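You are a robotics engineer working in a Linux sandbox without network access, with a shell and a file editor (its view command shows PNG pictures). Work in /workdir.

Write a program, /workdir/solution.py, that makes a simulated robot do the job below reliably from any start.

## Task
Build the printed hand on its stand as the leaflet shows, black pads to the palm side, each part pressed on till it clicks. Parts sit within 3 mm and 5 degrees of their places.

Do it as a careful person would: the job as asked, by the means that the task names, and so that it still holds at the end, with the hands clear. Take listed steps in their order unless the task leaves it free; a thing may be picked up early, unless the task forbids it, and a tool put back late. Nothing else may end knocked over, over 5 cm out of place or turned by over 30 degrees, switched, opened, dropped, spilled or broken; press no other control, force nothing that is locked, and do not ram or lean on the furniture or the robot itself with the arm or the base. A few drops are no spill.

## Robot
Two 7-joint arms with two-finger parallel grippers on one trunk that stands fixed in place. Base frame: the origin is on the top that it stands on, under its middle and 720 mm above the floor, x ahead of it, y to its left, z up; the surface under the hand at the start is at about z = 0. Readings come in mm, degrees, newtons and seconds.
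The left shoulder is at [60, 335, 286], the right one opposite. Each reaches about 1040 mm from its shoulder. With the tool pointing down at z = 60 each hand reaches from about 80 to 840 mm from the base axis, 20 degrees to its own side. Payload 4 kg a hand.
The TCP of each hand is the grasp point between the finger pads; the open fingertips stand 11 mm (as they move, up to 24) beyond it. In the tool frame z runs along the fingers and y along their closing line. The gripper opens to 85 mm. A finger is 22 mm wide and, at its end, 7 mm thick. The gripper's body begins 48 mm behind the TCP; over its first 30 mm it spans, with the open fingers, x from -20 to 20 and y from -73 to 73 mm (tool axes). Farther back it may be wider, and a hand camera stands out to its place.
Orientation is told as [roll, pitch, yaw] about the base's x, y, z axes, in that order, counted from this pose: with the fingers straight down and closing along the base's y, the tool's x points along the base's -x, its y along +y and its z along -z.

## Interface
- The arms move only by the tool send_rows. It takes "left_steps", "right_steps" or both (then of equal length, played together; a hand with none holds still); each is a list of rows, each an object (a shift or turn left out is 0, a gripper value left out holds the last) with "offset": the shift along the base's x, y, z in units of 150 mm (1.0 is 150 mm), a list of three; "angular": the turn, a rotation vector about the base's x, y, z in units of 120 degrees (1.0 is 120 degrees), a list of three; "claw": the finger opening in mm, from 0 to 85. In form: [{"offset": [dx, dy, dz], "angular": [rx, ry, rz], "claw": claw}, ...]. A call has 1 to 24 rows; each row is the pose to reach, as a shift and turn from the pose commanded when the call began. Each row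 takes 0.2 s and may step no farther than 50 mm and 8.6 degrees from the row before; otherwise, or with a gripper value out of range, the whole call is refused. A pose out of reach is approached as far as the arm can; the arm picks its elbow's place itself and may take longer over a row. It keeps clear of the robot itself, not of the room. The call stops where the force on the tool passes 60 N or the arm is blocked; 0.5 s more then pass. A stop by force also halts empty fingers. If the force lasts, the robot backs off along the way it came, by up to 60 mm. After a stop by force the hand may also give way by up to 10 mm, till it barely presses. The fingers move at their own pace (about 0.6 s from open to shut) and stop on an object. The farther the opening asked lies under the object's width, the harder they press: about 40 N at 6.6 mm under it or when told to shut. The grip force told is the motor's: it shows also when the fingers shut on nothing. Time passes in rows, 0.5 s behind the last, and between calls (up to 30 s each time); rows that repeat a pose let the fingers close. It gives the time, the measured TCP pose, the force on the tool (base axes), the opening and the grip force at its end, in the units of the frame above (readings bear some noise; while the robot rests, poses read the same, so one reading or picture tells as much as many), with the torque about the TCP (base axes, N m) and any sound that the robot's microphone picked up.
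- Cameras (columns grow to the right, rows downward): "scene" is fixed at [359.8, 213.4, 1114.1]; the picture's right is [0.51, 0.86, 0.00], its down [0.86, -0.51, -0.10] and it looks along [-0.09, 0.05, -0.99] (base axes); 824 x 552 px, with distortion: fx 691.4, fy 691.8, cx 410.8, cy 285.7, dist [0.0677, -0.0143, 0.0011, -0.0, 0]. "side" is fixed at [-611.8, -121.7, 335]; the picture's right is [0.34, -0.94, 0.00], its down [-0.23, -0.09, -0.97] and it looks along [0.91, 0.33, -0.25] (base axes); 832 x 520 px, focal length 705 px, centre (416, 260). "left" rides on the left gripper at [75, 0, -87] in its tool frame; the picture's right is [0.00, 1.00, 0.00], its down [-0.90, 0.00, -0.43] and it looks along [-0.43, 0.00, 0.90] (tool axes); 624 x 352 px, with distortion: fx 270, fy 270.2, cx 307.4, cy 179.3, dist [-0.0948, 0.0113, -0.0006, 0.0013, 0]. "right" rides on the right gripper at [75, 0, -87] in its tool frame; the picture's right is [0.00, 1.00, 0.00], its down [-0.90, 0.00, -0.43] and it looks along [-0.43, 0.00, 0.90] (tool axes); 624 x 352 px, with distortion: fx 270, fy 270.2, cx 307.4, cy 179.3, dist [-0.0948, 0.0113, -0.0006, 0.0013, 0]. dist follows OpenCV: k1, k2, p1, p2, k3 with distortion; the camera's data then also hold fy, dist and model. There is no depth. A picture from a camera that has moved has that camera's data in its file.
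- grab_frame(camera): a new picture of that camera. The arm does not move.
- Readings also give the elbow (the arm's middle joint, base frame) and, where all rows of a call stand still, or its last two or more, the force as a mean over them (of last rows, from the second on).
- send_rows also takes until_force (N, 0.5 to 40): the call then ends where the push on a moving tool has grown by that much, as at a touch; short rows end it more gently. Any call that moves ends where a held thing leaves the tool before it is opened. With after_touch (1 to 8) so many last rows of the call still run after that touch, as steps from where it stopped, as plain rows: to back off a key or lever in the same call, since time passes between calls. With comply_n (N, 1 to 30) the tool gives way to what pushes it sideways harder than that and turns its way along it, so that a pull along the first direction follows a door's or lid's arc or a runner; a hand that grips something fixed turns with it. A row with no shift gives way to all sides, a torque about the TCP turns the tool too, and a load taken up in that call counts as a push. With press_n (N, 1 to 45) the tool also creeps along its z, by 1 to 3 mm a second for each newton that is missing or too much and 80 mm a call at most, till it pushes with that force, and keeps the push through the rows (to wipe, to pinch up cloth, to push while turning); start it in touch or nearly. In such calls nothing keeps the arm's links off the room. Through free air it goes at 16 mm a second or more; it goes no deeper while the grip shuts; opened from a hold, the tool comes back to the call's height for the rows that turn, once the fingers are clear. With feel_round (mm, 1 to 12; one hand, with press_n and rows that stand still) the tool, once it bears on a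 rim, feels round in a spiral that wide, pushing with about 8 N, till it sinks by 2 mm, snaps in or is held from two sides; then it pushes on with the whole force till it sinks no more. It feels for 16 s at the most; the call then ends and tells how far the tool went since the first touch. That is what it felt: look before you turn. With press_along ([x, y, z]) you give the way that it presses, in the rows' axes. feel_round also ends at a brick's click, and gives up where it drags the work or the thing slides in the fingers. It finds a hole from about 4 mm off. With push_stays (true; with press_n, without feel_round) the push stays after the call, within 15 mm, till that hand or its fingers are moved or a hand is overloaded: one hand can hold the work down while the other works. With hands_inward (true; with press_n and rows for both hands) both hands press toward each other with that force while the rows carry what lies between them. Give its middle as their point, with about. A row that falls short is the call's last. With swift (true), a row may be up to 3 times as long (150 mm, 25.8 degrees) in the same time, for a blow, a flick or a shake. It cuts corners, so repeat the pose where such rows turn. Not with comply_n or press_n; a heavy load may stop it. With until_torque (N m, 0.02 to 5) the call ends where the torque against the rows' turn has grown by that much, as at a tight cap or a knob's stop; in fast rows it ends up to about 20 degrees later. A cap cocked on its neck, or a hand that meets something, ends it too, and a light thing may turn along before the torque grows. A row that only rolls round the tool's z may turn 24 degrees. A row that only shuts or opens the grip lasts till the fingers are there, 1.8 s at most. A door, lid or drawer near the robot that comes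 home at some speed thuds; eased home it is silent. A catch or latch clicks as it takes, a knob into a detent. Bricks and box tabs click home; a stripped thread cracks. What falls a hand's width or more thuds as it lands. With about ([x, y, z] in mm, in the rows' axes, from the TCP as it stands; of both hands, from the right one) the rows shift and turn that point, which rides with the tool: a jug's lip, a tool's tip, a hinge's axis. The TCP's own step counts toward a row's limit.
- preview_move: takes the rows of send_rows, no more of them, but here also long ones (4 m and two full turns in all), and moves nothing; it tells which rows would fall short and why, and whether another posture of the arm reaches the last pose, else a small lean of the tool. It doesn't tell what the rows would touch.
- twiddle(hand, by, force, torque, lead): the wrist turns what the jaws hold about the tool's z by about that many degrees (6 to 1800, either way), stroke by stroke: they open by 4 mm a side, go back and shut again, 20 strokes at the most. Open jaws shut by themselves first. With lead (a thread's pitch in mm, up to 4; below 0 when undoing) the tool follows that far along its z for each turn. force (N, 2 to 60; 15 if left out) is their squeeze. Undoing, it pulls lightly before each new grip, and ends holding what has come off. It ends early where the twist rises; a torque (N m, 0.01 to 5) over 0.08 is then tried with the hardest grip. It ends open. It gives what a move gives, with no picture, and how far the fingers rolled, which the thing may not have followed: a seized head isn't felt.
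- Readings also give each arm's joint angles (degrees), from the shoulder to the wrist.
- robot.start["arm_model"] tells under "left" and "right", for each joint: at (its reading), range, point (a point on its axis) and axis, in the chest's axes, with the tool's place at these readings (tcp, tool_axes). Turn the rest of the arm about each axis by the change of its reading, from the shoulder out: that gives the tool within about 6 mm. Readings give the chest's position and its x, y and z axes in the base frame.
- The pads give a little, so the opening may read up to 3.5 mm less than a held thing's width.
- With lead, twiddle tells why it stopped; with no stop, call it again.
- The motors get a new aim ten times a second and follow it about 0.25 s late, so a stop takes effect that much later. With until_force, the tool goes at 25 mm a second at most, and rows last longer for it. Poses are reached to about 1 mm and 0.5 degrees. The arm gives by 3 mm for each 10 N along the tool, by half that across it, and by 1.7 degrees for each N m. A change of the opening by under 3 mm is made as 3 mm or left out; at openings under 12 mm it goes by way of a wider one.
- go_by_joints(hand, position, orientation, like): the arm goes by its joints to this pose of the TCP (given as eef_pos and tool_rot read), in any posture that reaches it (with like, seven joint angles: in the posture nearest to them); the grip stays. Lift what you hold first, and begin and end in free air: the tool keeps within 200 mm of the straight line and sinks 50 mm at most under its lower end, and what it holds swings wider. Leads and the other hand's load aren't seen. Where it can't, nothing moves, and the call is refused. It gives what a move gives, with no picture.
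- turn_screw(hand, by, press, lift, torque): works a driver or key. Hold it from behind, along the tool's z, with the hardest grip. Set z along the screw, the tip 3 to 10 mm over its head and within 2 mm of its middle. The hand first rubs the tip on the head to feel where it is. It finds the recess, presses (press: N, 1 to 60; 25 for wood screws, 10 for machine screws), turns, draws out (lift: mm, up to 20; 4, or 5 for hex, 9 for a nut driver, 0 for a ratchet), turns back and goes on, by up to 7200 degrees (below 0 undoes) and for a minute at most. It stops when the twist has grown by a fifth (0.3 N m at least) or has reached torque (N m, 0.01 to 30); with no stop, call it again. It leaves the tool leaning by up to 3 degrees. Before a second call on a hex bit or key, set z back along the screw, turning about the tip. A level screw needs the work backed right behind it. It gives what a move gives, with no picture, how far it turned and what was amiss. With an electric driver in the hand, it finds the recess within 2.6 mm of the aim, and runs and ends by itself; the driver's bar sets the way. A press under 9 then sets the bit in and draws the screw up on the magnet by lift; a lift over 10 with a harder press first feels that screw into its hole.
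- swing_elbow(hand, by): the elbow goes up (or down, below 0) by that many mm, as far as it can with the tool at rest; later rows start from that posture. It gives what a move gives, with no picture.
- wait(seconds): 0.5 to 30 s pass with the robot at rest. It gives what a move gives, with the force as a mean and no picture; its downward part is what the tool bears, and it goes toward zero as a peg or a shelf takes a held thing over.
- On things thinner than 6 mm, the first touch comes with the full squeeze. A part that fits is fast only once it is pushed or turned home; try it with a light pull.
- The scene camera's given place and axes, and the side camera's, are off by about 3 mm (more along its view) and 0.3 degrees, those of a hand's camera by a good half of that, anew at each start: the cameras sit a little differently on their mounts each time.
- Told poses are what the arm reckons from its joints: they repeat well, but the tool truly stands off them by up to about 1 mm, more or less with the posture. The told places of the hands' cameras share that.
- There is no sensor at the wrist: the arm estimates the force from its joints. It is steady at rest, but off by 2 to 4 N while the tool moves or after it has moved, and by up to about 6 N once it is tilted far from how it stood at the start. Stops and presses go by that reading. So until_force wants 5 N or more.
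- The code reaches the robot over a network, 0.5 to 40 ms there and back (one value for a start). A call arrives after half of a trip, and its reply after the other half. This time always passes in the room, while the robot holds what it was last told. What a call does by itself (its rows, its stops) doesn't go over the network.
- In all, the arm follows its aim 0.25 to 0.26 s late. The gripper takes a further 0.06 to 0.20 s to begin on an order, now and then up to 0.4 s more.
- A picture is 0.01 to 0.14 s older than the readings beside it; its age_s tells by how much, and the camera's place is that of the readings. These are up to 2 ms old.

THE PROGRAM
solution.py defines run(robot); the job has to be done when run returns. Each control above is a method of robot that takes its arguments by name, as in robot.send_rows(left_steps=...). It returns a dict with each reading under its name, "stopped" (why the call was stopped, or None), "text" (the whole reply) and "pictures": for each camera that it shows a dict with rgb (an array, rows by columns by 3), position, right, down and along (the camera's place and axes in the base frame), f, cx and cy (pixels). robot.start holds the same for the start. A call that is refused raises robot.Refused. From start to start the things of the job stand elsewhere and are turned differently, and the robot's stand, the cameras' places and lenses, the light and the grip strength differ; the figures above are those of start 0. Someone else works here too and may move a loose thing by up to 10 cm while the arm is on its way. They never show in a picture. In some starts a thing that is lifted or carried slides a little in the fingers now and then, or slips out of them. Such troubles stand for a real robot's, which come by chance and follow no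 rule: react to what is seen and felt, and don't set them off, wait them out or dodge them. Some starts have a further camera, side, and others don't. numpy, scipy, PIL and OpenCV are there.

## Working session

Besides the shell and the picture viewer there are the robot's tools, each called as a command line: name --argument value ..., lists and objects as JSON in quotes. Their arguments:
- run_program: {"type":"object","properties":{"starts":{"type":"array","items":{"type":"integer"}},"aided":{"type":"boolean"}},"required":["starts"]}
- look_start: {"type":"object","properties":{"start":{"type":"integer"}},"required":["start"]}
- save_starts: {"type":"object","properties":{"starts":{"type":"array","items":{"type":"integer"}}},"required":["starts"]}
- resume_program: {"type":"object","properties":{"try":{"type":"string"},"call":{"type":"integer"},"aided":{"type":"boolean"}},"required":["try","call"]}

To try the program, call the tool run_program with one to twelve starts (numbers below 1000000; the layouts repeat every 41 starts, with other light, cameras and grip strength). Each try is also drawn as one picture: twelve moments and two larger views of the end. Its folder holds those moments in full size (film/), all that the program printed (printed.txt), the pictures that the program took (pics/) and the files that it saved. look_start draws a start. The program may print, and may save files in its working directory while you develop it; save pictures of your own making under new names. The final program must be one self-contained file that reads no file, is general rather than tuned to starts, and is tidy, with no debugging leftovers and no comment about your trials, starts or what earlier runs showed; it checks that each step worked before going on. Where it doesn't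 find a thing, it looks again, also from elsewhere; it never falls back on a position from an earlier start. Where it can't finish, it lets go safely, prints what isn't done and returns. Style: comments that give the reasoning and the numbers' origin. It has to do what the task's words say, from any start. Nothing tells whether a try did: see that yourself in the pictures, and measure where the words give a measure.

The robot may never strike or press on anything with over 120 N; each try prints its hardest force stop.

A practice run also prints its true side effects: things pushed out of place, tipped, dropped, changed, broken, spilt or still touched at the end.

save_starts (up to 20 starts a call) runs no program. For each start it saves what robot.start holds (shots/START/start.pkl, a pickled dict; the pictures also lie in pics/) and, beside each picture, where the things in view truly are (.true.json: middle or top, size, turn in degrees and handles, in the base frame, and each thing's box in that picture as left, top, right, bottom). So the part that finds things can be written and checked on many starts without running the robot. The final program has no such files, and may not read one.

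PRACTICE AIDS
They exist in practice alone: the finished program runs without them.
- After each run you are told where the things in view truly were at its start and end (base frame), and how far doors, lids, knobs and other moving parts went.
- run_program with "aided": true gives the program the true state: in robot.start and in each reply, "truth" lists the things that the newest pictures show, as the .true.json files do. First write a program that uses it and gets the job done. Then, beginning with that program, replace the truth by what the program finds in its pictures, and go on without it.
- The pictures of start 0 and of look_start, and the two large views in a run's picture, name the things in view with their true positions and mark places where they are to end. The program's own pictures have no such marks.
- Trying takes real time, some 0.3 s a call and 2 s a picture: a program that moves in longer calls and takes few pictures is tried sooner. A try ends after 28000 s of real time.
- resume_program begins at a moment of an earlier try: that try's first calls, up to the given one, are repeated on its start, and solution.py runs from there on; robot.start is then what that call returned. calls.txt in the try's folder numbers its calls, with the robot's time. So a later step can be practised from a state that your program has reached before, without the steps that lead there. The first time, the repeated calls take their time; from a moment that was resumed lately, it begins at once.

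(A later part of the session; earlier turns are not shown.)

```bash
cd /workdir && cat src/d_bench.py src/e_plan.py
```

```text
# ---------------------------------------------------------------------- bench

class Thing:
    """A loose part on the bench, as far as it is known."""

    def __init__(self, colour, pose, part=None):
        self.colour, self.pose, self.part = colour, pose, part
        self.sure = False       # whether its kind, place and pad side are settled
        self.seen = []          # its blobs in the hand cameras' pictures
        self.eyes = []          # where it has been looked at from

    def middle(self):
        return moved(self.pose, [self.part.middle if self.part else (0, 0, 18)])[0]

    def standing(self):
        return self.pose[2, 2] > 0.9

    def solids(self, skin):
        if self.sure:
            return self.part.solids(self.pose, skin)
        if self.part is PALM:
            return [box(self.pose, (-75, -13, 0), (75, 13, PALM.height), 3 * skin)]
        if self.part:
            return self.part.solids(self.pose, 3 * skin)
        return [box(self.pose, (-9, -9, 0), (9, 9, 46), 5 * skin)]

    def extent(self):
        if self.part is PALM:
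            return moved(self.pose, corners((-47, 0, 47), (-13, 13), [Palm.TOP]))
        return moved(self.pose, corners((-9, 9), (-9, 9), (2, 18, self.part.height if self.part else 42)))

    def identify(self, parts, solids):
        """Weighs all that has been seen of it. Tells whether it looks like a part at all."""
        if self.part is PALM:
            guesses = guess_palm([blob.view for blob in self.seen], self.pose, solids)
            limit = -100 * len(self.seen)
        else:
            limit = 0.2 * sum(blob.area for blob in self.seen)
            guesses = guess_part(self.colour, parts, self.seen, False)
            if guesses[0].cost > limit / 3 or len(self.seen) == 1:
                guesses = sorted(guesses + guess_part(self.colour, parts, self.seen, True), key=BY_COST)
        best = guesses[0]
        if best.cost > limit:
            # The older pictures may be from before it was moved.
            self.seen = self.seen[1:]
            return bool(self.seen) and self.identify(parts, solids)
        rival = min((guess.cost for guess in guesses if guess.part is not best.part
                     or length(spin_of(guess.pose @ inverse(best.pose))) > 40), default=np.inf)
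        self.part, self.pose = best.part, best.pose
        # A pad that is seen at all squarely covers some 150 pixels, a pin 30.
        self.sure = len(self.seen) > 1 and rival - best.cost > 50 + 0.2 * best.cost
        return True


class Bench:
    """What stands where, kept up to date from every picture."""

    def __init__(self, robot):
        self.robot = robot
        self.arms = [Arm(robot, side) for side in ("left", "right")]
        self.stand = self.leaflet = None
        self.things, self.built = [], []
        self.unseen = np.zeros((0, 3))      # where a missing part could still be

    def other(self, arm):
        return self.arms[arm is self.arms[0]]

    def find(self, part):
        return next((thing for thing in self.things if thing.sure and thing.part is part), None)

    def loose(self, colour):
        taken = self.built + [arm.held for arm in self.arms]
        return [part for part in PARTS if part.colour == colour and part not in taken]

    def solids(self, spare, skip=None, stand=None):
        """All but the moving arms. With spare = 1 each is grown by how ill its place is known."""
        stand = self.stand if stand is None else stand
        solids = trunk_solids(6 * spare) + stand_solids(stand, spare)
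        solids += leaflet_solids(self.leaflet, 9 * spare)
        for arm in self.arms:
            solids += arm.pillar(6 * spare)
        for part in self.built:
            solids += part.solids(stand @ part.seat, 0.5 * spare)
        for thing in self.things:
            solids += thing.solids(1.5 * spare) if thing is not skip else []
        return solids

    def grid(self, pitch, z, inset=0):
        return moved(self.stand, corners(*(np.arange(low + inset, high - inset, pitch)
                                           for low, high in zip(TABLE_LOW, TABLE_HIGH)), [z]))

    def picture(self, arm=None):
        """A new view from that arm's camera, or else from the fixed one."""
        name = arm.side if arm else "scene"
        blinds = [solid for each in self.arms if each is not arm for solid in each.solids(0)]
        if arm:
            blinds += finger_solids(arm.pose, arm.opening) + arm.solids(0)[:1]
        for each in self.arms:
            blinds += each.held.solids(each.pose @ each.hold, 8) if each.held else []
        return View(self.robot.grab_frame(camera=name)["pictures"][name], blinds, arm)

    def look(self, arm=None):
        view = self.picture(arm)
        self.take_in(view)
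        return view

    def take_in(self, view):
        self.take_in_palm(view)
        for colour in HUES:
            self.take_in_colour(view, colour)
        around = [view.shows(self.unseen + way, self.solids(0))
                  for way in corners((-15, 15), (-15, 15), [0])]
        self.unseen = self.unseen[~np.all(around, 0)]

    def take_in_palm(self, view):
        if not self.loose("white"):
            return
        thing = next((thing for thing in self.things if thing.part is PALM), None)
        if not thing:
            pose = find_palm(view, self.grid(100, 0, 40), self.solids(0))
            if pose is None:
                return
            thing = Thing("white", pose, PALM)
            self.things.append(thing)
        solids = self.solids(0, thing)
        if view.exact and not thing.sure and view.shows(thing.extent(), solids).all():
            thing.seen.append(Blob(view, *[None] * 4))
            thing.eyes.append(view.pose[:3, 3])
            if not thing.identify([PALM], solids):
                self.things.remove(thing)

    def take_in_colour(self, view, colour):
        parts = self.loose(colour)
        found = list(blobs(view, colour))
        for thing in [thing for thing in self.things if thing.colour == colour]:
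            if not parts or not self.follow_up(thing, view, found, parts):
                self.things.remove(thing)
        for blob in found if parts else []:
            spot = view.on_level(blob.pixel, 18)
            at = moved(inverse(self.stand), [spot])[0, :2]
            known = [solid for thing in self.things if thing.colour == colour
                     for solid in thing.solids(4 if thing.sure else 1)]
            known += leaflet_solids(self.leaflet, 4) + view.blinds
            known += [solid for part in self.built for solid in part.solids(self.stand @ part.seat, 8)]
            # The smallest part shows 300 square mm; a third of it may do.
            if ((TABLE_LOW < at).all() and (at < TABLE_HIGH).all()
                    and blob.area > 100 * view.scale(spot) ** 2 and view.shows([spot], known)[0]):
                self.things.append(Thing(colour, shift(*spot[:2])))
                self.follow_up(self.things[-1], view, [blob], parts)

    def follow_up(self, thing, view, found, parts):
        """Checks a known thing against a new view; tells whether it may still be there."""
        if not view.shows(thing.extent(), self.solids(0, thing)).all():
            return True
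        pixel, scale = view.pixels([thing.middle()])[0], view.scale(thing.middle())
        blob = min(found, key=lambda blob: length(blob.pixel - pixel), default=None)
        off = length(blob.pixel - pixel) / scale if blob else np.inf
        twins = [other for other in self.things if other.colour == thing.colour and other is not thing]
        behind = [solid for other in twins for solid in other.solids(2)]
        behind += [solid for part in self.built if part.colour == thing.colour
                   for solid in part.solids(self.stand @ part.seat, 3)]
        if screened(2 * thing.extent() - view.pose[:3, 3], view.pose[:3, 3], behind).any():
            return True     # it runs together with another of its colour
        if off > (14 if thing.sure else 28):
            return False
        if view.exact and not thing.sure:
            thing.seen = thing.seen[-3:] + [blob]
            thing.eyes.append(view.pose[:3, 3])
            if not thing.identify(parts, ()):
                thing.part, thing.pose = None, shift(*view.on_level(blob.pixel, 18)[:2])
            for other in twins:
                if length(other.middle() - thing.middle()) < 14:
                    return False
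                if thing.sure and other.sure and other.part is thing.part:
                    other.sure, other.seen = False, []      # there is only one of each
        return True
# ------------------------------------------------------------------- planning

BACK_OFF = 55.0     # the hand comes and goes this far along its own axis: more than a link's height
WIDE = 85.0         # fingers wide open, out of their camera's way

Way = namedtuple("Way", "cost arm grip opening")


def backed_off(tool, mm=BACK_OFF):
    return tool @ shift(z=-mm)


def clear_of_bench(tool):
    """The tool raised, if need be, till the fingers' lowest corner is 3 mm over the bench."""
    lowest = moved(tool, corners((-11, 11), (-17, 17), [24]))[:, 2].min()
    return shift(z=max(0, 3 - lowest)) @ tool


class Planner:
    """Finds poses and routes that keep the arms, and what they hold, clear of everything."""

    def __init__(self, bench):
        self.bench = bench
        self.rests = {}
        self.trails = {arm.side: [] for arm in bench.arms}      # waypoints that have served lately
        self.chance = np.random.default_rng(0)

    def obstacles(self, arm, skip=None, resting=True):
        """The other arm counts as at rest, since it goes there before this one works."""
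        other = self.bench.other(arm)
        joints = self.rests[other][1] if resting else None
        return (self.bench.solids(1, skip, arm.stand) + wall_solids(self.bench.stand)
                + other.solids(20, joints))

    @staticmethod
    def hand_room(tools, opening, solids):
        balls = gripper_balls(opening)
        places = moved(tools, balls[:, :3])
        return (np.minimum(distance(places, solids), 4 * places[..., 2] - 3 * balls[:, 3])
                - balls[:, 3]).min(-1)

    @staticmethod
    def load_room(poses, part, solids):
        balls = part.balls()
        return (distance(moved(poses, balls[:, :3]), solids) - balls[:, 3]).min(-1)

    @staticmethod
    def link_room(arm, joints, solids):
        places, radii = arm.link_balls(joints)
        return (distance(places, solids) - radii).min(-1) - 8

    def room(self, arm, tools, opening, solids, back=0):
        """The least gap round arm and hand at each pose and on the way back from it."""
        room = self.hand_room(tools, opening, solids)
        for mm in np.linspace(0, back, 5)[1:] if back else []:
            free = room > 0
            room[free] = np.minimum(room[free], self.hand_room(backed_off(tools[free], mm), opening, solids))
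        for mm in {0, back}:
            free = room > 0
            if free.any():
                joints, good = arm.posture(backed_off(tools[free], mm))
                room[free] = np.where(good, np.minimum(room[free], self.link_room(arm, joints, solids)), -1)
        return room

    # Routes.

    def choose_rest(self, arm):
        """High up and drawn in, as far from the stand and the other arm as the walls allow."""
        outward = np.sign(arm.base[1])
        poses = arm.unpolar(np.array([(outward * bearing, radius, 340, 0, 0, 0) for radius in (240, 300)
                                      for bearing in range(-50, 71, 10)], float))
        solids = wall_solids(self.bench.stand) + trunk_solids(20)
        # It has to get there, so the first bearing that is blocked ends the choice.
        free = self.room(arm, poses, WIDE, solids).reshape(2, -1) > 25
        blocked = np.maximum.accumulate(~free & np.maximum.accumulate(free, 1), 1)
        merit = outward * arm.polar(poses)[:, 0] + 0.1 * arm.polar(poses)[:, 1]
        pose = poses[np.argmax(merit + 1000 * (free & ~blocked).ravel())]
        self.rests[arm] = pose, arm.posture(pose[None])[0][0]

    def route(self, arm, goal, solids, care=1.0):
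        """The quickest clear chain of joint moves to the goal, as poses and postures; or None.

        Rows would let the elbow wander off on long ways, so these go by the joints.
        """
        ends = np.array([arm.aim, goal])
        poses = np.vstack([ends, self.waypoints(arm, ends, 0 if care == 1 else 250)])
        joints, good = arm.posture(poses)
        good &= (self.hand_room(poses, arm.opening, solids) > 3) & (self.link_room(arm, joints, solids) > 0)
        good[:2], joints[0] = True, arm.joints
        poses, joints = poses[good], joints[good]
        balls = gripper_balls(arm.opening)
        if arm.held:
            load = arm.held.balls()
            balls = np.vstack([balls, np.c_[moved(arm.hold, load[:, :3]), load[:, 3]]])

        def gaps(tools, postures):
            places = moved(tools, balls[:, :3])
            # Staying 56 mm up clears any link, wherever it may have been moved to.
            return np.transpose([(distance(places, solids) - balls[:, 3]).min(1),
                                 (places[..., 2] - balls[:, 3]).min(1) - 50,
                                 self.link_room(arm, postures, solids)])

        at_ends = np.minimum(gaps(ends, joints[:2]) - 2, 3)
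        slip = (ends - arm.forward(joints[:2])[0])[:, :3, 3]    # what the arm's model is off by

        def clear(i, j):
            postures = np.linspace(joints[i], joints[j], int(costs[i, j] / 1.5))
            tools = arm.forward(postures)[0]
            tools[:, :3, 3] += np.linspace(*(slip[k] if k < 2 else np.zeros(3) for k in (i, j)), len(tools))
            # Near its ends a route may be as tight as they are; elsewhere it keeps 15 mm more.
            away = length(tools[:, None, :3, 3] - ends[:, :3, 3])[..., None]
            return (gaps(tools, postures) > np.minimum((at_ends + 0.1 * care * away).min(1), (15 * care, 6, 5 * care))).all()

        costs = np.abs(joints[:, None] - joints).max(2) + 20    # a stop takes as long as 20 degrees
        costs[costs > (np.inf if care == 1 else 110)] = 0       # a maze is crossed in short legs
        checked = set()
        for _ in range(int(300 / care)):
            before = dijkstra(costs, indices=0, return_predecessors=True)[1]
            if before[1] < 0:
                break
            chain = [1]
            while chain[0]:
                chain.insert(0, before[chain[0]])
            for leg in zip(chain, chain[1:]):
                if leg not in checked and not clear(*leg):
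                    costs[leg] = costs[leg[::-1]] = 0
                    break
                checked.add(leg)
            else:
                self.trails[arm.side] = self.trails[arm.side][-24:] + list(poses[chain[:-1]])
                return [(poses[k], joints[k]) for k in chain[1:]]
        return self.route(arm, goal, solids, 0.3) if care == 1 else None

    def can_carry(self, thing, way, goal):
        """Whether there will be a route to the goal once the thing is lifted."""
        solids = self.obstacles(way.arm, thing)
        arm = copy.copy(way.arm)
        arm.aim = backed_off(thing.pose @ way.grip.tool)
        arm.joints, arm.opening = arm.posture(arm.aim[None])[0][0], thing.part.width
        arm.held, arm.hold = thing.part, inverse(way.grip.tool)
        return self.route(arm, goal, solids) is not None

    def waypoints(self, arm, ends, scattered):
        """Poses behind and above both ends and between them, and so many more by chance."""
        first, last = arm.polar(ends)
        points = [arm.polar(np.array([*backed_off(ends, 50), *backed_off(ends, 110), *self.trails[arm.side]]))]
        for end, far in ((first, last), (last, first), ((first + last) / 2,) * 2):
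            points.append([(end[0], radius, end[2] + rise, *turned)
                           for rise in (45, 110, 200, 290) if end[2] + rise < 480
                           for radius in {end[1], max(end[1] - 90, 240), 280, min(end[1] + 90, 460)}
                           for turned in {tuple(end[3:]), (far[3], 0, 0)}])
        points.append(np.linspace(first, last, scattered) + self.chance.normal(
            (0, 0, 80, 0, 0, 0), (12, 90, 80, 50, 12, 12), (scattered, 6)))
        return arm.unpolar(np.vstack([each for each in points if len(each)]))

    # Places to look from.

    def viewpoints(self, arm, targets, lowest):
        """Tool poses, drawn by chance, whose camera has one of the targets in its picture."""
        count, draw = 500, self.chance.uniform
        poses = np.tile(np.eye(4), (count, 1, 1))
        pitch = self.chance.choice([0, 0, 0, 15, 30, -15], count)
        poses[:, :3, :3] = Rotation.from_euler("ZY", np.c_[draw(-180, 180, count), -pitch],
                                               degrees=True).as_matrix() @ DOWN[:3, :3]
        cameras = poses @ arm.camera
        rays = np.c_[draw(-0.95, 0.95, count), draw(-0.45, 0.4, count), np.ones(count)]
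        rays = (cameras[:, :3, :3] @ rays[..., None])[..., 0]
        targets = targets[self.chance.integers(len(targets), size=count)]
        drop = lowest + 220 * draw(0, 1, count) ** 2 + cameras[:, 2, 3] - targets[:, 2]
        poses[:, :3, 3] = targets + rays * (drop / rays[:, 2])[:, None] - cameras[:, :3, 3]
        return poses[rays[:, 2] < -0.45]

    def best_views(self, lens, spots, worth, lowest, last_arm):
        """Arms and poses to look from, the best first.

        Each of `spots` is a set of points that must all show; worth(eyes) tells what it would
        bring to see each spot from each eye.
        """
        choices = []
        for arm in self.bench.arms:
            tools = self.viewpoints(arm, np.array([points.mean(0) for points, _ in spots]), lowest)
            cameras = tools @ arm.camera
            gains = worth(cameras[:, :3, 3])
            for k, (points, _) in enumerate(spots):
                hidden = screened(moved(inverse(tools), points).reshape(-1, 3), arm.camera[:3, 3],
                                  finger_solids(np.eye(4), WIDE - 6))
                gains[:, k] *= (lens[arm].frames(lens[arm].pixels(points, cameras), 14).all(1)
                                & ~hidden.reshape(len(tools), -1).any(1))
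            effort = np.abs(arm.polar(tools) - arm.polar(arm.aim[None])) @ (5, 1, 1, 2, 3, 3)
            gains /= (1 + effort / 1500 + 0.7 * (arm is not last_arm))[:, None]
            best = np.argsort(-gains.sum(1))[:250]
            best = best[self.room(arm, tools[best], WIDE, self.obstacles(arm)) > 15][:40]
            for i in best:
                gain = sum(gains[i, k] for k, (points, solids) in enumerate(spots)
                           if gains[i, k] and not screened(points, cameras[i, :3, 3], solids).any())
                if gain > 0:
                    choices.append((gain, arm, tools[i]))
        return [choice[1:] for choice in sorted(choices, key=lambda choice: -choice[0])]

    # Grips.

    def can_seat(self, arm, part, grip):
        if arm.stand is None or not grip.direct:
            return False
        tool = arm.stand @ part.seat @ grip.tool
        tools = np.array([shift(z=z) @ tool for z in np.linspace(0, part.hover, 4)])
        return (self.room(arm, tools, part.width + 12, self.obstacles(arm)) > 0).all()

    def ways_to_lift(self, thing):
        """Every arm, grip and opening that can take the thing where it is, the best first."""
        part, ways = thing.part, []
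        tools = np.array([clear_of_bench(thing.pose @ grip.tool) for grip in part.grips])
        # The fingers must close level, and the hand come from above.
        usable = np.flatnonzero((np.abs(tools[:, 2, 1]) < 0.2) & (tools[:, 2, 2] < -0.45))
        for arm, gap in itertools.product(self.bench.arms, (17, 10)):
            rooms = self.room(arm, tools[usable], part.width + gap, self.obstacles(arm, thing), BACK_OFF)
            for k, room in zip(usable[rooms > 0], rooms[rooms > 0]):
                grip = part.grips[k]._replace(tool=inverse(thing.pose) @ tools[k])
                cost = abs(grip.lean) + 40 * (grip.skew > 0) + 6 * max(0, 8 - room) + 15 * (gap < 12)
                ways.append(Way(cost, arm, grip, part.width + gap))
        return sorted(ways, key=BY_COST)

    def direct_ways(self, thing, ways, last_arm):
        """Those of the ways that also serve to press the part on, with their travel counted in."""
        direct = []
        for way in ways:
            if thing.standing() and self.can_seat(way.arm, thing.part, way.grip):
                stops = way.arm.polar(np.array([way.arm.aim, thing.pose @ way.grip.tool,
                                                way.arm.stand @ thing.part.seat @ way.grip.tool]))
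                effort = (np.abs(np.diff(stops[:, 3])).sum() / 20 + 12 * (way.arm is not last_arm)
                          + np.maximum(np.abs(stops[1:, 3]) - 140, 0).sum())
                direct.append(way._replace(cost=way.cost + effort))
        return sorted(direct, key=BY_COST)

    def stopovers(self, thing, ways, keep_off=None):
        """Ways to lift the thing, each with a free spot to stand it on for a direct grip."""
        bench, part = self.bench, thing.part
        spots = bench.grid(35, 20, 70)
        free = distance(spots, bench.solids(1, thing))
        effort = length(spots - thing.middle()) + 0.5 * length(spots - bench.stand[:3, 3])
        effort += 6 * np.maximum(80 - free, 0) + 5 * np.maximum(140 - spots[:, 0], 0)   # before the mast
        if keep_off is not None:
            effort += 10 * np.maximum(150 - length(spots - keep_off), 0)
        spots = spots[np.argsort(np.where(free > (85 if part is PALM else 35), effort, np.inf))]
        for batch in (spots[:25], spots[25:100:2], spots[100:300:4]):
            poses = np.array([flat(x, y, yaw) for x, y, _ in batch for yaw in range(0, 360, 30)])
            then = np.full(len(poses), -1.0)
            for arm, grip in itertools.product(bench.arms, part.grips):
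                if grip.lean == 0 and self.can_seat(arm, part, grip):
                    # A spot must still serve when the part ends up a little off it.
                    inward = shift(*15 * unit(arm.base - batch.mean(0) * (1, 1, 0)))
                    then = np.maximum(then, np.minimum(*(
                        self.room(arm, off @ poses @ grip.tool, part.width + 17,
                                  self.obstacles(arm, thing), BACK_OFF) for off in (np.eye(4), inward))))
            poses = poses[then > 5]
            for way in ways[:12] if len(poses) else []:
                tools = poses @ way.grip.tool
                rooms = self.room(way.arm, tools, way.opening, self.obstacles(way.arm, thing), BACK_OFF)
                change = way.arm.polar(tools) - way.arm.polar((thing.pose @ way.grip.tool)[None])
                costs = np.abs(change) @ (6, 1, 0, 2, 4, 4) + 20 * np.maximum(6 - rooms, 0)
                if rooms.max() > 0:
                    yield way, poses[np.where(rooms > 0, costs, np.inf).argmin()]
```

```bash
cd /workdir && cat src/f_job.py dev/hook.py dev/sol.py dev/ed.py dev/build.py dev/smoke.py
```

```text
# ------------------------------------------------------------------------ job

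class Job:
    """The work itself, each step checked before the next."""

    def __init__(self, robot):
        self.bench = Bench(robot)
        self.plan = Planner(self.bench)
        self.lens = {arm: View(robot.start["pictures"][arm.side], finger_solids(arm.pose, WIDE), arm)
                     for arm in self.bench.arms}
        self.busy = None        # the arm that is away from its rest

    # Getting about.

    def rest(self, arm):
        if not self.travel(arm, self.plan.rests[arm][0]):
            raise Setback(f"the {arm.side} arm finds no way to its rest")
        self.busy = None

    def travel(self, arm, goal, opening=None):
        """Takes the hand to the goal, its fingers as narrow as may be; tells if there was a way."""
        if self.busy not in (arm, None):
            self.rest(self.busy)
        if opening and opening < arm.opening - 3:
            arm.fingers(opening)
        route = self.plan.route(arm, goal, self.plan.obstacles(arm, resting=False))
        if route is None:
            return False
        self.busy = arm
        try:
            for pose, joints in route:
                arm.swing(pose, joints)
        except self.bench.robot.Refused:
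            return False
        if opening and opening > arm.opening + 3:
            arm.fingers(opening)
        return True

    # Finding things.

    def get_bearings(self):
        """Finds the stand and the leaflet, and with them where the arms may go."""
        bench = self.bench
        views = [bench.picture()] + list(self.lens.values())
        for arm in bench.arms:
            # At 350 mm the fingers are well above the leaflet, the tallest thing on the bench.
            arm.move(arm.line(shift(z=max(0, 350 - arm.aim[2, 3])) @ arm.aim), WIDE)
        views += [bench.picture(arm) for arm in [None] + bench.arms]
        bench.stand = next((pose for pose in map(find_stand, views) if pose is not None), None)
        if bench.stand is None:
            raise Setback("the stand isn't to be seen")
        bench.leaflet = find_leaflet(views, bench.stand, trunk_solids(0)).pose
        for arm in bench.arms:
            self.plan.choose_rest(arm)
        # The arm that is farther out goes first, so that the other needn't pass it.
        for arm in sorted(bench.arms, key=lambda arm: -arm.aim[1, 3] * np.sign(arm.base[1])):
            self.rest(arm)
        views.append(bench.picture())
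        bench.leaflet = find_leaflet(views, bench.stand, trunk_solids(0)).pose
        for view in views[::-1]:
            bench.take_in(view)
        for arm in bench.arms:
            self.calibrate(arm, views)

    def calibrate(self, arm, earlier):
        """Views of the stand from four sides tell how the camera sits, and where the stand is."""
        bench, views = self.bench, []
        headings = sorted(range(0, 360, 90), key=lambda yaw: arm.polar((bench.stand @ flat(yaw=yaw) @ DOWN)[None])[0, 3])
        # The first, high view makes sure of what stands round about before the hand goes low.
        for heading, height in zip(headings[:1] + headings, (300, 85, 125, 85, 125)):
            changes = corners((0, -30, 30, -70), (0, -35, 35), (0, 40))
            changes = np.array([(*change, yaw) for change in changes for yaw in (0, -25, 25, -45, 45)])
            changes = changes[np.argsort(np.abs(changes).sum(1))]
            tools = np.array([bench.stand @ flat(yaw=heading + yaw) @ shift(x + 10, y, height + z) @ DOWN
                              for x, y, z, yaw in changes])
            tools = tools[self.plan.room(arm, tools, WIDE, self.plan.obstacles(arm)) > 12]
            if any(self.travel(arm, tool, WIDE) for tool in tools[:3]):
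                views.append(bench.picture(arm))
                if len(views) == 1:
                    earlier.append(views[0])
                    bench.leaflet = find_leaflet(earlier, bench.stand, trunk_solids(0)).pose
                    bench.take_in(views[0])
        solids = [solid for thing in bench.things for solid in thing.solids(1)]
        # The mounts are off by some 2 mm (more along the view) and 0.2 degrees.
        best = fit(views, "white", STAND, bench.stand, (8, 8, 0.7, 0.1, 0.1, 2), (16, 9, 5, 3, 2, 2),
                   solids, (2, 2, 3, 0.2, 0.2, 0.25))
        if best.found < best.missed:
            raise Setback("the stand doesn't show clearly")
        arm.mount = arm.mount @ best.mount
        arm.stand = shift(z=best.pose[2, 3]) @ flat(*best.pose[:2, 3], yaw_of(best.pose))
        bench.stand = flat(*best.pose[:2, 3], yaw_of(best.pose))
        for view in views[1:]:
            bench.take_in(view)

    def look_from_best(self, spots, worth):
        # Till the palm is found, the fingers stay above its height.
        known = not self.bench.loose("white") or any(t.part is PALM for t in self.bench.things)
        for arm, tool in self.plan.best_views(self.lens, spots, worth, 85 if known else 130, self.busy)[:6]:
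            if self.travel(arm, tool, WIDE):
                self.bench.look(arm)
                return True
        return False

    def inspect(self, things):
        """Looks at the things from where their sides show that haven't been seen yet."""
        headings = np.exp(1j * np.radians(range(0, 360, 30)))

        def shown(thing, eyes):
            away = np.reshape(eyes, (-1, 3)) - thing.middle()
            square = unit(away)[:, :2] @ np.array([headings.real, headings.imag])
            return np.clip(square, 0, 0.65) * np.minimum(220 / length(away), 1)[:, None] ** 2

        def worth(eyes):
            return np.transpose([np.maximum(shown(thing, eyes) - 0.9 * shown(thing, thing.eyes).max(0, initial=0),
                                            0).sum(1) for thing in things])

        return self.look_from_best([(thing.extent(), self.bench.solids(1, thing)) for thing in things], worth)

    def search(self):
        """Looks at as much as it can of the bench that is still unseen, the nearer part first."""
        bench = self.bench
        points = bench.unseen[distance(bench.unseen, bench.solids(0)) > 10]
        weights = np.exp(-length(points - bench.stand[:3, 3]) / 120)
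        points = points[np.argsort(-weights * self.plan.chance.uniform(size=len(points)))[:20]]
        return len(points) and self.look_from_best(
            [(point + corners((-15, 15), (-15, 15), [0]), bench.solids(0)) for point in points],
            lambda eyes: np.ones((len(eyes), len(points))))

    def survey(self, part):
        """Looks round till the part is known for sure, and the others too if that comes easily."""
        bench = self.bench
        bench.unseen = bench.grid(40, 15, 20)
        bench.look()
        for turn in range(40):
            missing = [each for each in PARTS if each not in bench.built and not bench.find(each)]
            if part not in missing and (not missing or turn >= self.patience):
                break
            colours = {each.colour for each in (missing if turn < self.patience else [part])}
            doubtful = [thing for thing in bench.things
                        if not thing.sure and thing.colour in colours and len(thing.eyes) < 8]
            if not (doubtful and turn % 8 < 7 and self.inspect(doubtful)):
                self.search()
        self.patience = 0
        if not bench.find(part):
            raise Setback(f"the {part.name} isn't to be found")
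        return bench.find(part)

    # Handling parts.

    def recheck(self, arm, thing):
        """Measures the thing from close by; someone may have moved it meanwhile."""
        view = self.bench.picture(arm)
        best = fit([view], thing.colour, thing.part.pieces, thing.pose, on_ground(thing.pose, 2, 4),
                   (7, 4, 2), self.bench.solids(0, thing))
        if best.found < 1.5 * best.missed:
            self.bench.things.remove(thing)
            self.bench.take_in(view)
            raise Setback(f"the {thing.part.name} isn't where it was")
        thing.pose = best.pose

    def lift(self, thing, way):
        """Takes the thing; tells False, with nothing touched, if no route leads to it."""
        arm, part = way.arm, thing.part
        if not self.travel(arm, backed_off(thing.pose @ way.grip.tool), way.opening):
            return False
        self.recheck(arm, thing)
        try:
            if arm.touch(thing.pose @ way.grip.tool, 10):
                self.bench.things.remove(thing)
                raise Setback(f"the fingers met something on their way to the {part.name}")
            self.recheck(arm, thing)
            if length((thing.pose @ way.grip.tool - arm.pose)[:3, 3]) > 1.2:
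                arm.move(arm.line(thing.pose @ way.grip.tool, step=5))
            self.bench.things.remove(thing)
            arm.fingers(0)
            if not part.width - 4 < arm.opening < part.width + 2:
                arm.fingers(way.opening)
                raise Setback(f"the fingers didn't close squarely on the {part.name}")
            # The jaws centre and square the part; only its place along them stays as it was.
            arm.held, arm.hold = part, inverse(way.grip.tool)
            arm.hold[[0, 2], 3] = (inverse(arm.pose) @ thing.pose)[[0, 2], 3]
        finally:
            arm.move(arm.line(backed_off(arm.aim), step=14))
        return True

    def measure_hold(self, arm):
        """Finds how the part sits in the fingers now; tells how far it has slid."""
        view = self.bench.picture(arm)
        view.blinds = []
        part, before = arm.held, arm.pose @ arm.hold
        best = fit([view], part.colour, part.pieces, before, (1.5, 0.3, 1.5, 0.4, 2, 1), (9, 5, 3, 2))
        if arm.opening < part.width - 4 or best.found < best.missed / 2:
            raise Setback(f"the {part.name} isn't in the fingers as it was")
        arm.hold = inverse(arm.pose) @ best.pose
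        return length((best.pose - before)[:3, 3])

    def carry(self, arm, pose):
        """Brings the held part to the pose and measures it in the fingers there."""
        if not self.travel(arm, pose @ inverse(arm.hold)):
            raise Setback(f"no clear way for the {arm.held.name}")
        self.measure_hold(arm)

    def let_go(self, arm, opening):
        arm.fingers(opening)
        arm.held = None
        arm.move(arm.line(backed_off(arm.aim), step=14))

    def set_down(self, arm, pose, opening):
        part = arm.held
        self.carry(arm, backed_off(pose @ inverse(arm.hold)) @ arm.hold)
        arm.move(arm.line(shift(z=10) @ pose @ inverse(arm.hold), step=14))
        arm.touch(shift(z=-5) @ pose @ inverse(arm.hold), 6)
        self.bench.things.append(Thing(part.colour, pose, part))
        self.let_go(arm, opening)
        self.bench.look(arm)

    def press_on(self, arm):
        """Sets the held part on its peg and pushes till it clicks."""
        part = arm.held
        seat = arm.stand @ part.seat

        def tool(height):
            return shift(z=height) @ seat @ inverse(arm.hold)

        def height():
            return (arm.pose @ arm.hold - seat)[2, 3]

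        self.carry(arm, shift(z=part.hover) @ seat)
        arm.move(arm.line(tool(part.hover - 5)) + arm.line(tool(part.socket + 7), tool(part.hover - 5), 12))
        for _ in range(3):
            if length((arm.pose - tool(0))[:2, 3]) > 0.6:
                arm.move([tool(part.socket + 6)])
        arm.sounds.clear()
        arm.touch(tool(-4), 6)
        if height() > part.socket / 2:
            arm.press(20, 1, feel_round=4)
        # Push fits take 6 to 24 N.
        for force in (28, 36):
            if not arm.clicked() and height() < part.socket / 2:
                arm.press(force, 2.4)
        if not arm.clicked():
            arm.move(arm.line(tool(part.hover), step=10))
            raise Setback(f"the {part.name} didn't click")
        self.bench.built.append(part)
        self.let_go(arm, part.width + 12)

    def add(self, part):
        """One go at the part: presses it on, or else stands it where that can be done."""
        thing = self.survey(part)
        ways = self.plan.ways_to_lift(thing)
        for way in self.plan.direct_ways(thing, ways, self.busy)[:4]:
            goal = shift(z=part.hover) @ way.arm.stand @ part.seat @ way.grip.tool
            if self.plan.can_carry(thing, way, goal) and self.lift(thing, way):
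                return self.press_on(way.arm)
        for way, pose in self.plan.stopovers(thing, ways):
            if self.plan.can_carry(thing, way, backed_off(pose @ way.grip.tool)) and self.lift(thing, way):
                return self.set_down(way.arm, pose, way.opening)
        raise Setback(f"the {part.name} can't be gripped where it is")

    def recover(self):
        for arm in self.bench.arms:
            if arm.held and arm.opening < arm.held.width - 4:
                arm.held = None
            if arm.held:
                raise RuntimeError("still holding")

    def work(self):
        self.get_bearings()
        self.patience = 24
        for part in PARTS:
            for _ in range(6):
                try:
                    if part not in self.bench.built:
                        self.add(part)
                except Setback as setback:
                    print(f"Setback: {setback}.")
                    self.recover()
            if part not in self.bench.built:
                break
        if self.busy:
            self.rest(self.busy)


def run(robot):
    Job(robot).work()
# ---- development hook
import pickle, sys, time, traceback
np.set_printoptions(suppress=True,precision=1,linewidth=200)
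_TN={'palm':'white palm','thumb link':'red thumb link','thumb tip':'red thumb tip'}
class _Spy:
    def __init__(s,r):
        s._r=r; s.start=r.start; s.Refused=r.Refused; s.n=0; s.log=[]; s.T={}; s.tag=''; s.clock=0; s._note(r.start); s.extra={}
    def _note(s,r):
        for t in r.get('truth') or []: s.T[t['name']]=t
        s.clock=r.get('clock',s.clock)
    def __getattr__(s,name):
        f=getattr(s._r,name)
        def call(**k):
            s.n+=1
            try: r=f(**k)
            except s.Refused as e:
                _p('REFUSED',name,e,k if name=='go_by_joints' else ''); s.log.append((s.n,name,k,str(e),s.tag,{})); raise
            s._note(r); c={a:b for a,b in r.items() if a not in('pictures','text')}; c['T']=dict(s.T)
            if name=='grab_frame': c['cam']={a:b for a,b in r['pictures'][k['camera']].items() if a!='rgb'}
            s.log.append((s.n,name,k,c,s.tag,{a.side:(a.pose,a.mount,a.stand,a.hold,a.held and a.held.name,a.opening) for a in _J.bench.arms}))
            odd={a:b for a,b in c.items() if b is not None and not a.startswith(('left_','right_','chest','clock','truth','stopped in','T','cam','left joints','right joints'))}
            if odd and 'as much as' not in str(odd): _p('  reply',name,str(odd)[:260])
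            return r
        return call
def _p(*a): print(f'[{_S.n} {_S.clock:.0f}]',*a,file=_out,flush=True)
def _err(part,pose):
    t=_S.T.get(_TN.get(part.name,part.name))
    if not t: return ''
    c=moved(pose,[(14.3*(part is PALM),0,part.height/2)])[0]
    return f"err{(c-t['centre'])@pose[:3,:3]} yaw{wrap(yaw_of(pose)-t['yaw']):.0f} tilt{np.degrees(np.arccos(min(1,pose[2,2]))):.0f}/{t['tilt']}"
def _wrap(cls,name,after):
    f=getattr(cls,name)
    def g(self,*a,**k):
        old=_S.tag; _S.tag=name
        try: r=f(self,*a,**k)
        except Setback as e:
            if name in('add','get_bearings'): _p('SETBACK',e)
            raise
        finally: _S.tag=old
        m=after(self,r,*a)
        if m: _p(name,m)
        return r
    setattr(cls,name,g)
def _six(p): return np.r_[p[:3,3],spin_of(p)]
_fit=fit
def fit(*a,**k):
    global _F
    _F=_fit(*a,**k); return _F
def _things(j): return ' '.join((t.part.name.replace(' ','_') if t.part else t.colour)+'?'+str(t.pose[:2,3].round()) for t in j.bench.things if not t.sure)+f' sure {sum(t.sure for t in j.bench.things)}+{len(j.bench.built)}'
def _surv(j,r,part):
    if part is PALM:
        for t in j.bench.things:
            if t.sure: _p('   ',t.part.name,_err(t.part,t.pose),len(t.eyes))
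    return part.name+' '+_things(j)
_wrap(Job,'calibrate',lambda j,r,arm,*a:f"{arm.side} mount {_six(arm.mount).round(2).tolist()} stand {_six(arm.stand).round(2).tolist()} leaflet {_six(inverse(flat(*_S.T['leaflet']['centre'][:2],_S.T['leaflet']['yaw']))@j.bench.leaflet) if 'leaflet' in _S.T else ''} {_things(j)}")
_wrap(Job,'survey',_surv)
_wrap(Job,'inspect',lambda j,r,*a:f'{r} {j.busy and j.busy.side} '+_things(j))
_wrap(Job,'search',lambda j,r,*a:f'{r} {len(j.bench.unseen)} '+_things(j))
_wrap(Job,'recheck',lambda j,r,arm,t:f'{_err(t.part,t.pose)} {_F[2:]}')
_wrap(Job,'measure_hold',lambda j,r,arm:f'{_err(arm.held,arm.pose@arm.hold)} {_F[2:]} change {r:.1f} hold {arm.hold[:3,3]} w{arm.opening}')
_wrap(Job,'lift',lambda j,r,t,w:f'{r} {t.part.name} {w.arm.side} lean{w.grip.lean} skew{w.grip.skew} open{w.opening} cost{w.cost:.0f} w{w.arm.opening}')
_wrap(Job,'set_down',lambda j,r,*a:_things(j))
_wrap(Job,'press_on',lambda j,r,arm:f'{j.bench.built[-1].name} {_err(j.bench.built[-1],arm.stand@j.bench.built[-1].seat)}')
_wrap(Job,'add',lambda *a:None)
def _at(a,r,*x):
    if a.held and _S.tag=='press_on': return f"{r} at {(inverse(a.stand@a.held.seat)@a.pose@a.hold)[:3,3]} F{_S.log[-1][3][a.side+'_wrist_force']}"
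_wrap(Arm,'touch',_at); _wrap(Arm,'press',_at)
def run(robot):
    global _S,_J,_out
    _out=open('out.txt','w'); _S=_Spy(robot); _J=Job(_S); t=time.time()
    try: _J.work()
    except BaseException as e: traceback.print_exc(file=_out); print('CRASH',repr(e))
    print('built',len(_J.bench.built),'clock',_S.clock,'real',round(time.time()-t),'cpu',round(time.process_time()))
    pickle.dump(_S.log,open('log.pkl','wb')); pickle.dump({k:v for k,v in robot.start.items()},open('start.pkl','wb')); _out.close()
import sys,glob,json,pickle,time
sys.path.insert(0,'/workdir/dev')
for _f in sorted(glob.glob('/workdir/src/*.py')): exec(compile(open(_f).read(),_f,'exec'))
from montage import montage
from lay import truth
np.set_printoptions(suppress=True,precision=2,linewidth=190)
def start(s): return pickle.load(open(f'/workdir/shots/{s}/start.pkl','rb'))
def xyyaw(p): return np.r_[p[:2,3],yaw_of(p)]
def six(p): return np.r_[p[:3,3],spin_of(p)]
def overlay(view,items,centre=None,size=None,zoom=1):
    im=np.clip(view.rgb[...,::-1],0,255).astype(np.uint8); o=np.zeros(2)
    if centre is not None:
        c=view.pixels([centre])[0]; o=np.round(c)-size//2
        im=cv2.warpAffine(im,np.float32([[1,0,-o[0]],[0,1,-o[1]]]),(size,size))
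    im=cv2.resize(im,None,fx=zoom,fy=zoom,interpolation=cv2.INTER_CUBIC)
    for pieces,pose,col in items:
        pts,n,sg=rim(view,view.pose,pieces,pose)
        if not len(pts): continue
        P=moved(pose,pts)
        for p,ok in zip((view.pixels(P)-o+.5)*zoom-.5,view.shows(P)):
            x,y=np.round(p).astype(int)
            if ok and 0<=x<im.shape[1] and 0<=y<im.shape[0]: im[y:y+1+(zoom<2),x:x+1+(zoom<2)]=col
    return im
def show(ims,cols,scale=1,labels=None): cv2.imwrite('/workdir/v/m.png',montage(ims,cols,scale,labels))
BYNAME={{'palm':'white palm','thumb link':'red thumb link','thumb tip':'red thumb tip'}.get(p.name,p.name):p for p in PARTS}
def tpose(t): return shift(z=t['foot_top_z'][0] if 'foot_top_z' in t else 0)@flat(*t['centre'][:2],t['yaw'])@shift(-14.3*('palm' in t['name']))
def sub(f,*pairs):
    f='/workdir/'+f; s=open(f).read()
    for a,b in zip(pairs[::2],pairs[1::2]):
        assert a in s,(f,a); s=s.replace(a,b)
    open(f,'w').write(s)
def cut(f,a,b,new):
    f='/workdir/'+f; s=open(f).read(); i=s.index(a); j=s.index(b,i) if b else len(s)
    open(f,'w').write(s[:i]+new+s[j:])
import sys,glob,os
os.chdir('/workdir')
def text(): return '\n\n'.join(open(f).read().rstrip('\n')+'\n' for f in sorted(glob.glob('src/*.py')))
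if __name__=='__main__':
    t=text()
    for extra in sys.argv[1:]: t+='\n\n'+open(f'dev/{extra}.py').read()
    open('solution.py','w').write(t); compile(t,'solution.py','exec'); print(t.count('\n'),'lines')
# runs the real Job on the fake robot with stale pictures, only to catch coding errors
from fake import *
class F2(Fake):
    def grab_frame(s,camera):
        p=dict(s.start['pictures'][camera])
        if camera!='scene':
            a=s.a[camera]; c=a.pose@a.camera
            for k,n in enumerate(('right','down','along','position')): p[n]=c[:3,k]
            v=View(p); im=np.full((352,624,3),110,np.uint8); x,y,yaw=STANDS[str(s.n)]; S=flat(x,y,yaw)
            items=[(STAND[:1],S,(170,)*3),([STAND[1]._replace(sign=1)],S,(20,)*3)]
            C=dict(red=(150,25,20),orange=(200,85,20),yellow=(200,150,20),green=(30,110,25),blue=(25,60,130),white=(210,210,210))
            items+=[(BYNAME[n].pieces,tpose(t),C[BYNAME[n].colour]) for n,t in truth(s.n).items() if n in BYNAME]
            for pcs,P,col in items:
                for pc in pcs:
                    px=v.pixels(moved(P,pc.corners))
                    if faces(pc,P,c[:3,3]) and np.abs(px).max()<2000: cv2.fillConvexPoly(im,cv2.convexHull((px*16).astype(np.int32)),col if pc.sign>0 else (20,20,20),shift=4)
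            p['rgb']=im
        return {'pictures':{camera:p}}
r=F2(12); r.n=12; r.width=26
exec(open('/workdir/dev/hook.py').read().replace("'out.txt'","'/tmp/out.txt'").replace("'log.pkl'","'/tmp/l'").replace("'start.pkl'","'/tmp/s'"),sol.__dict__)
sol.run(r)
```

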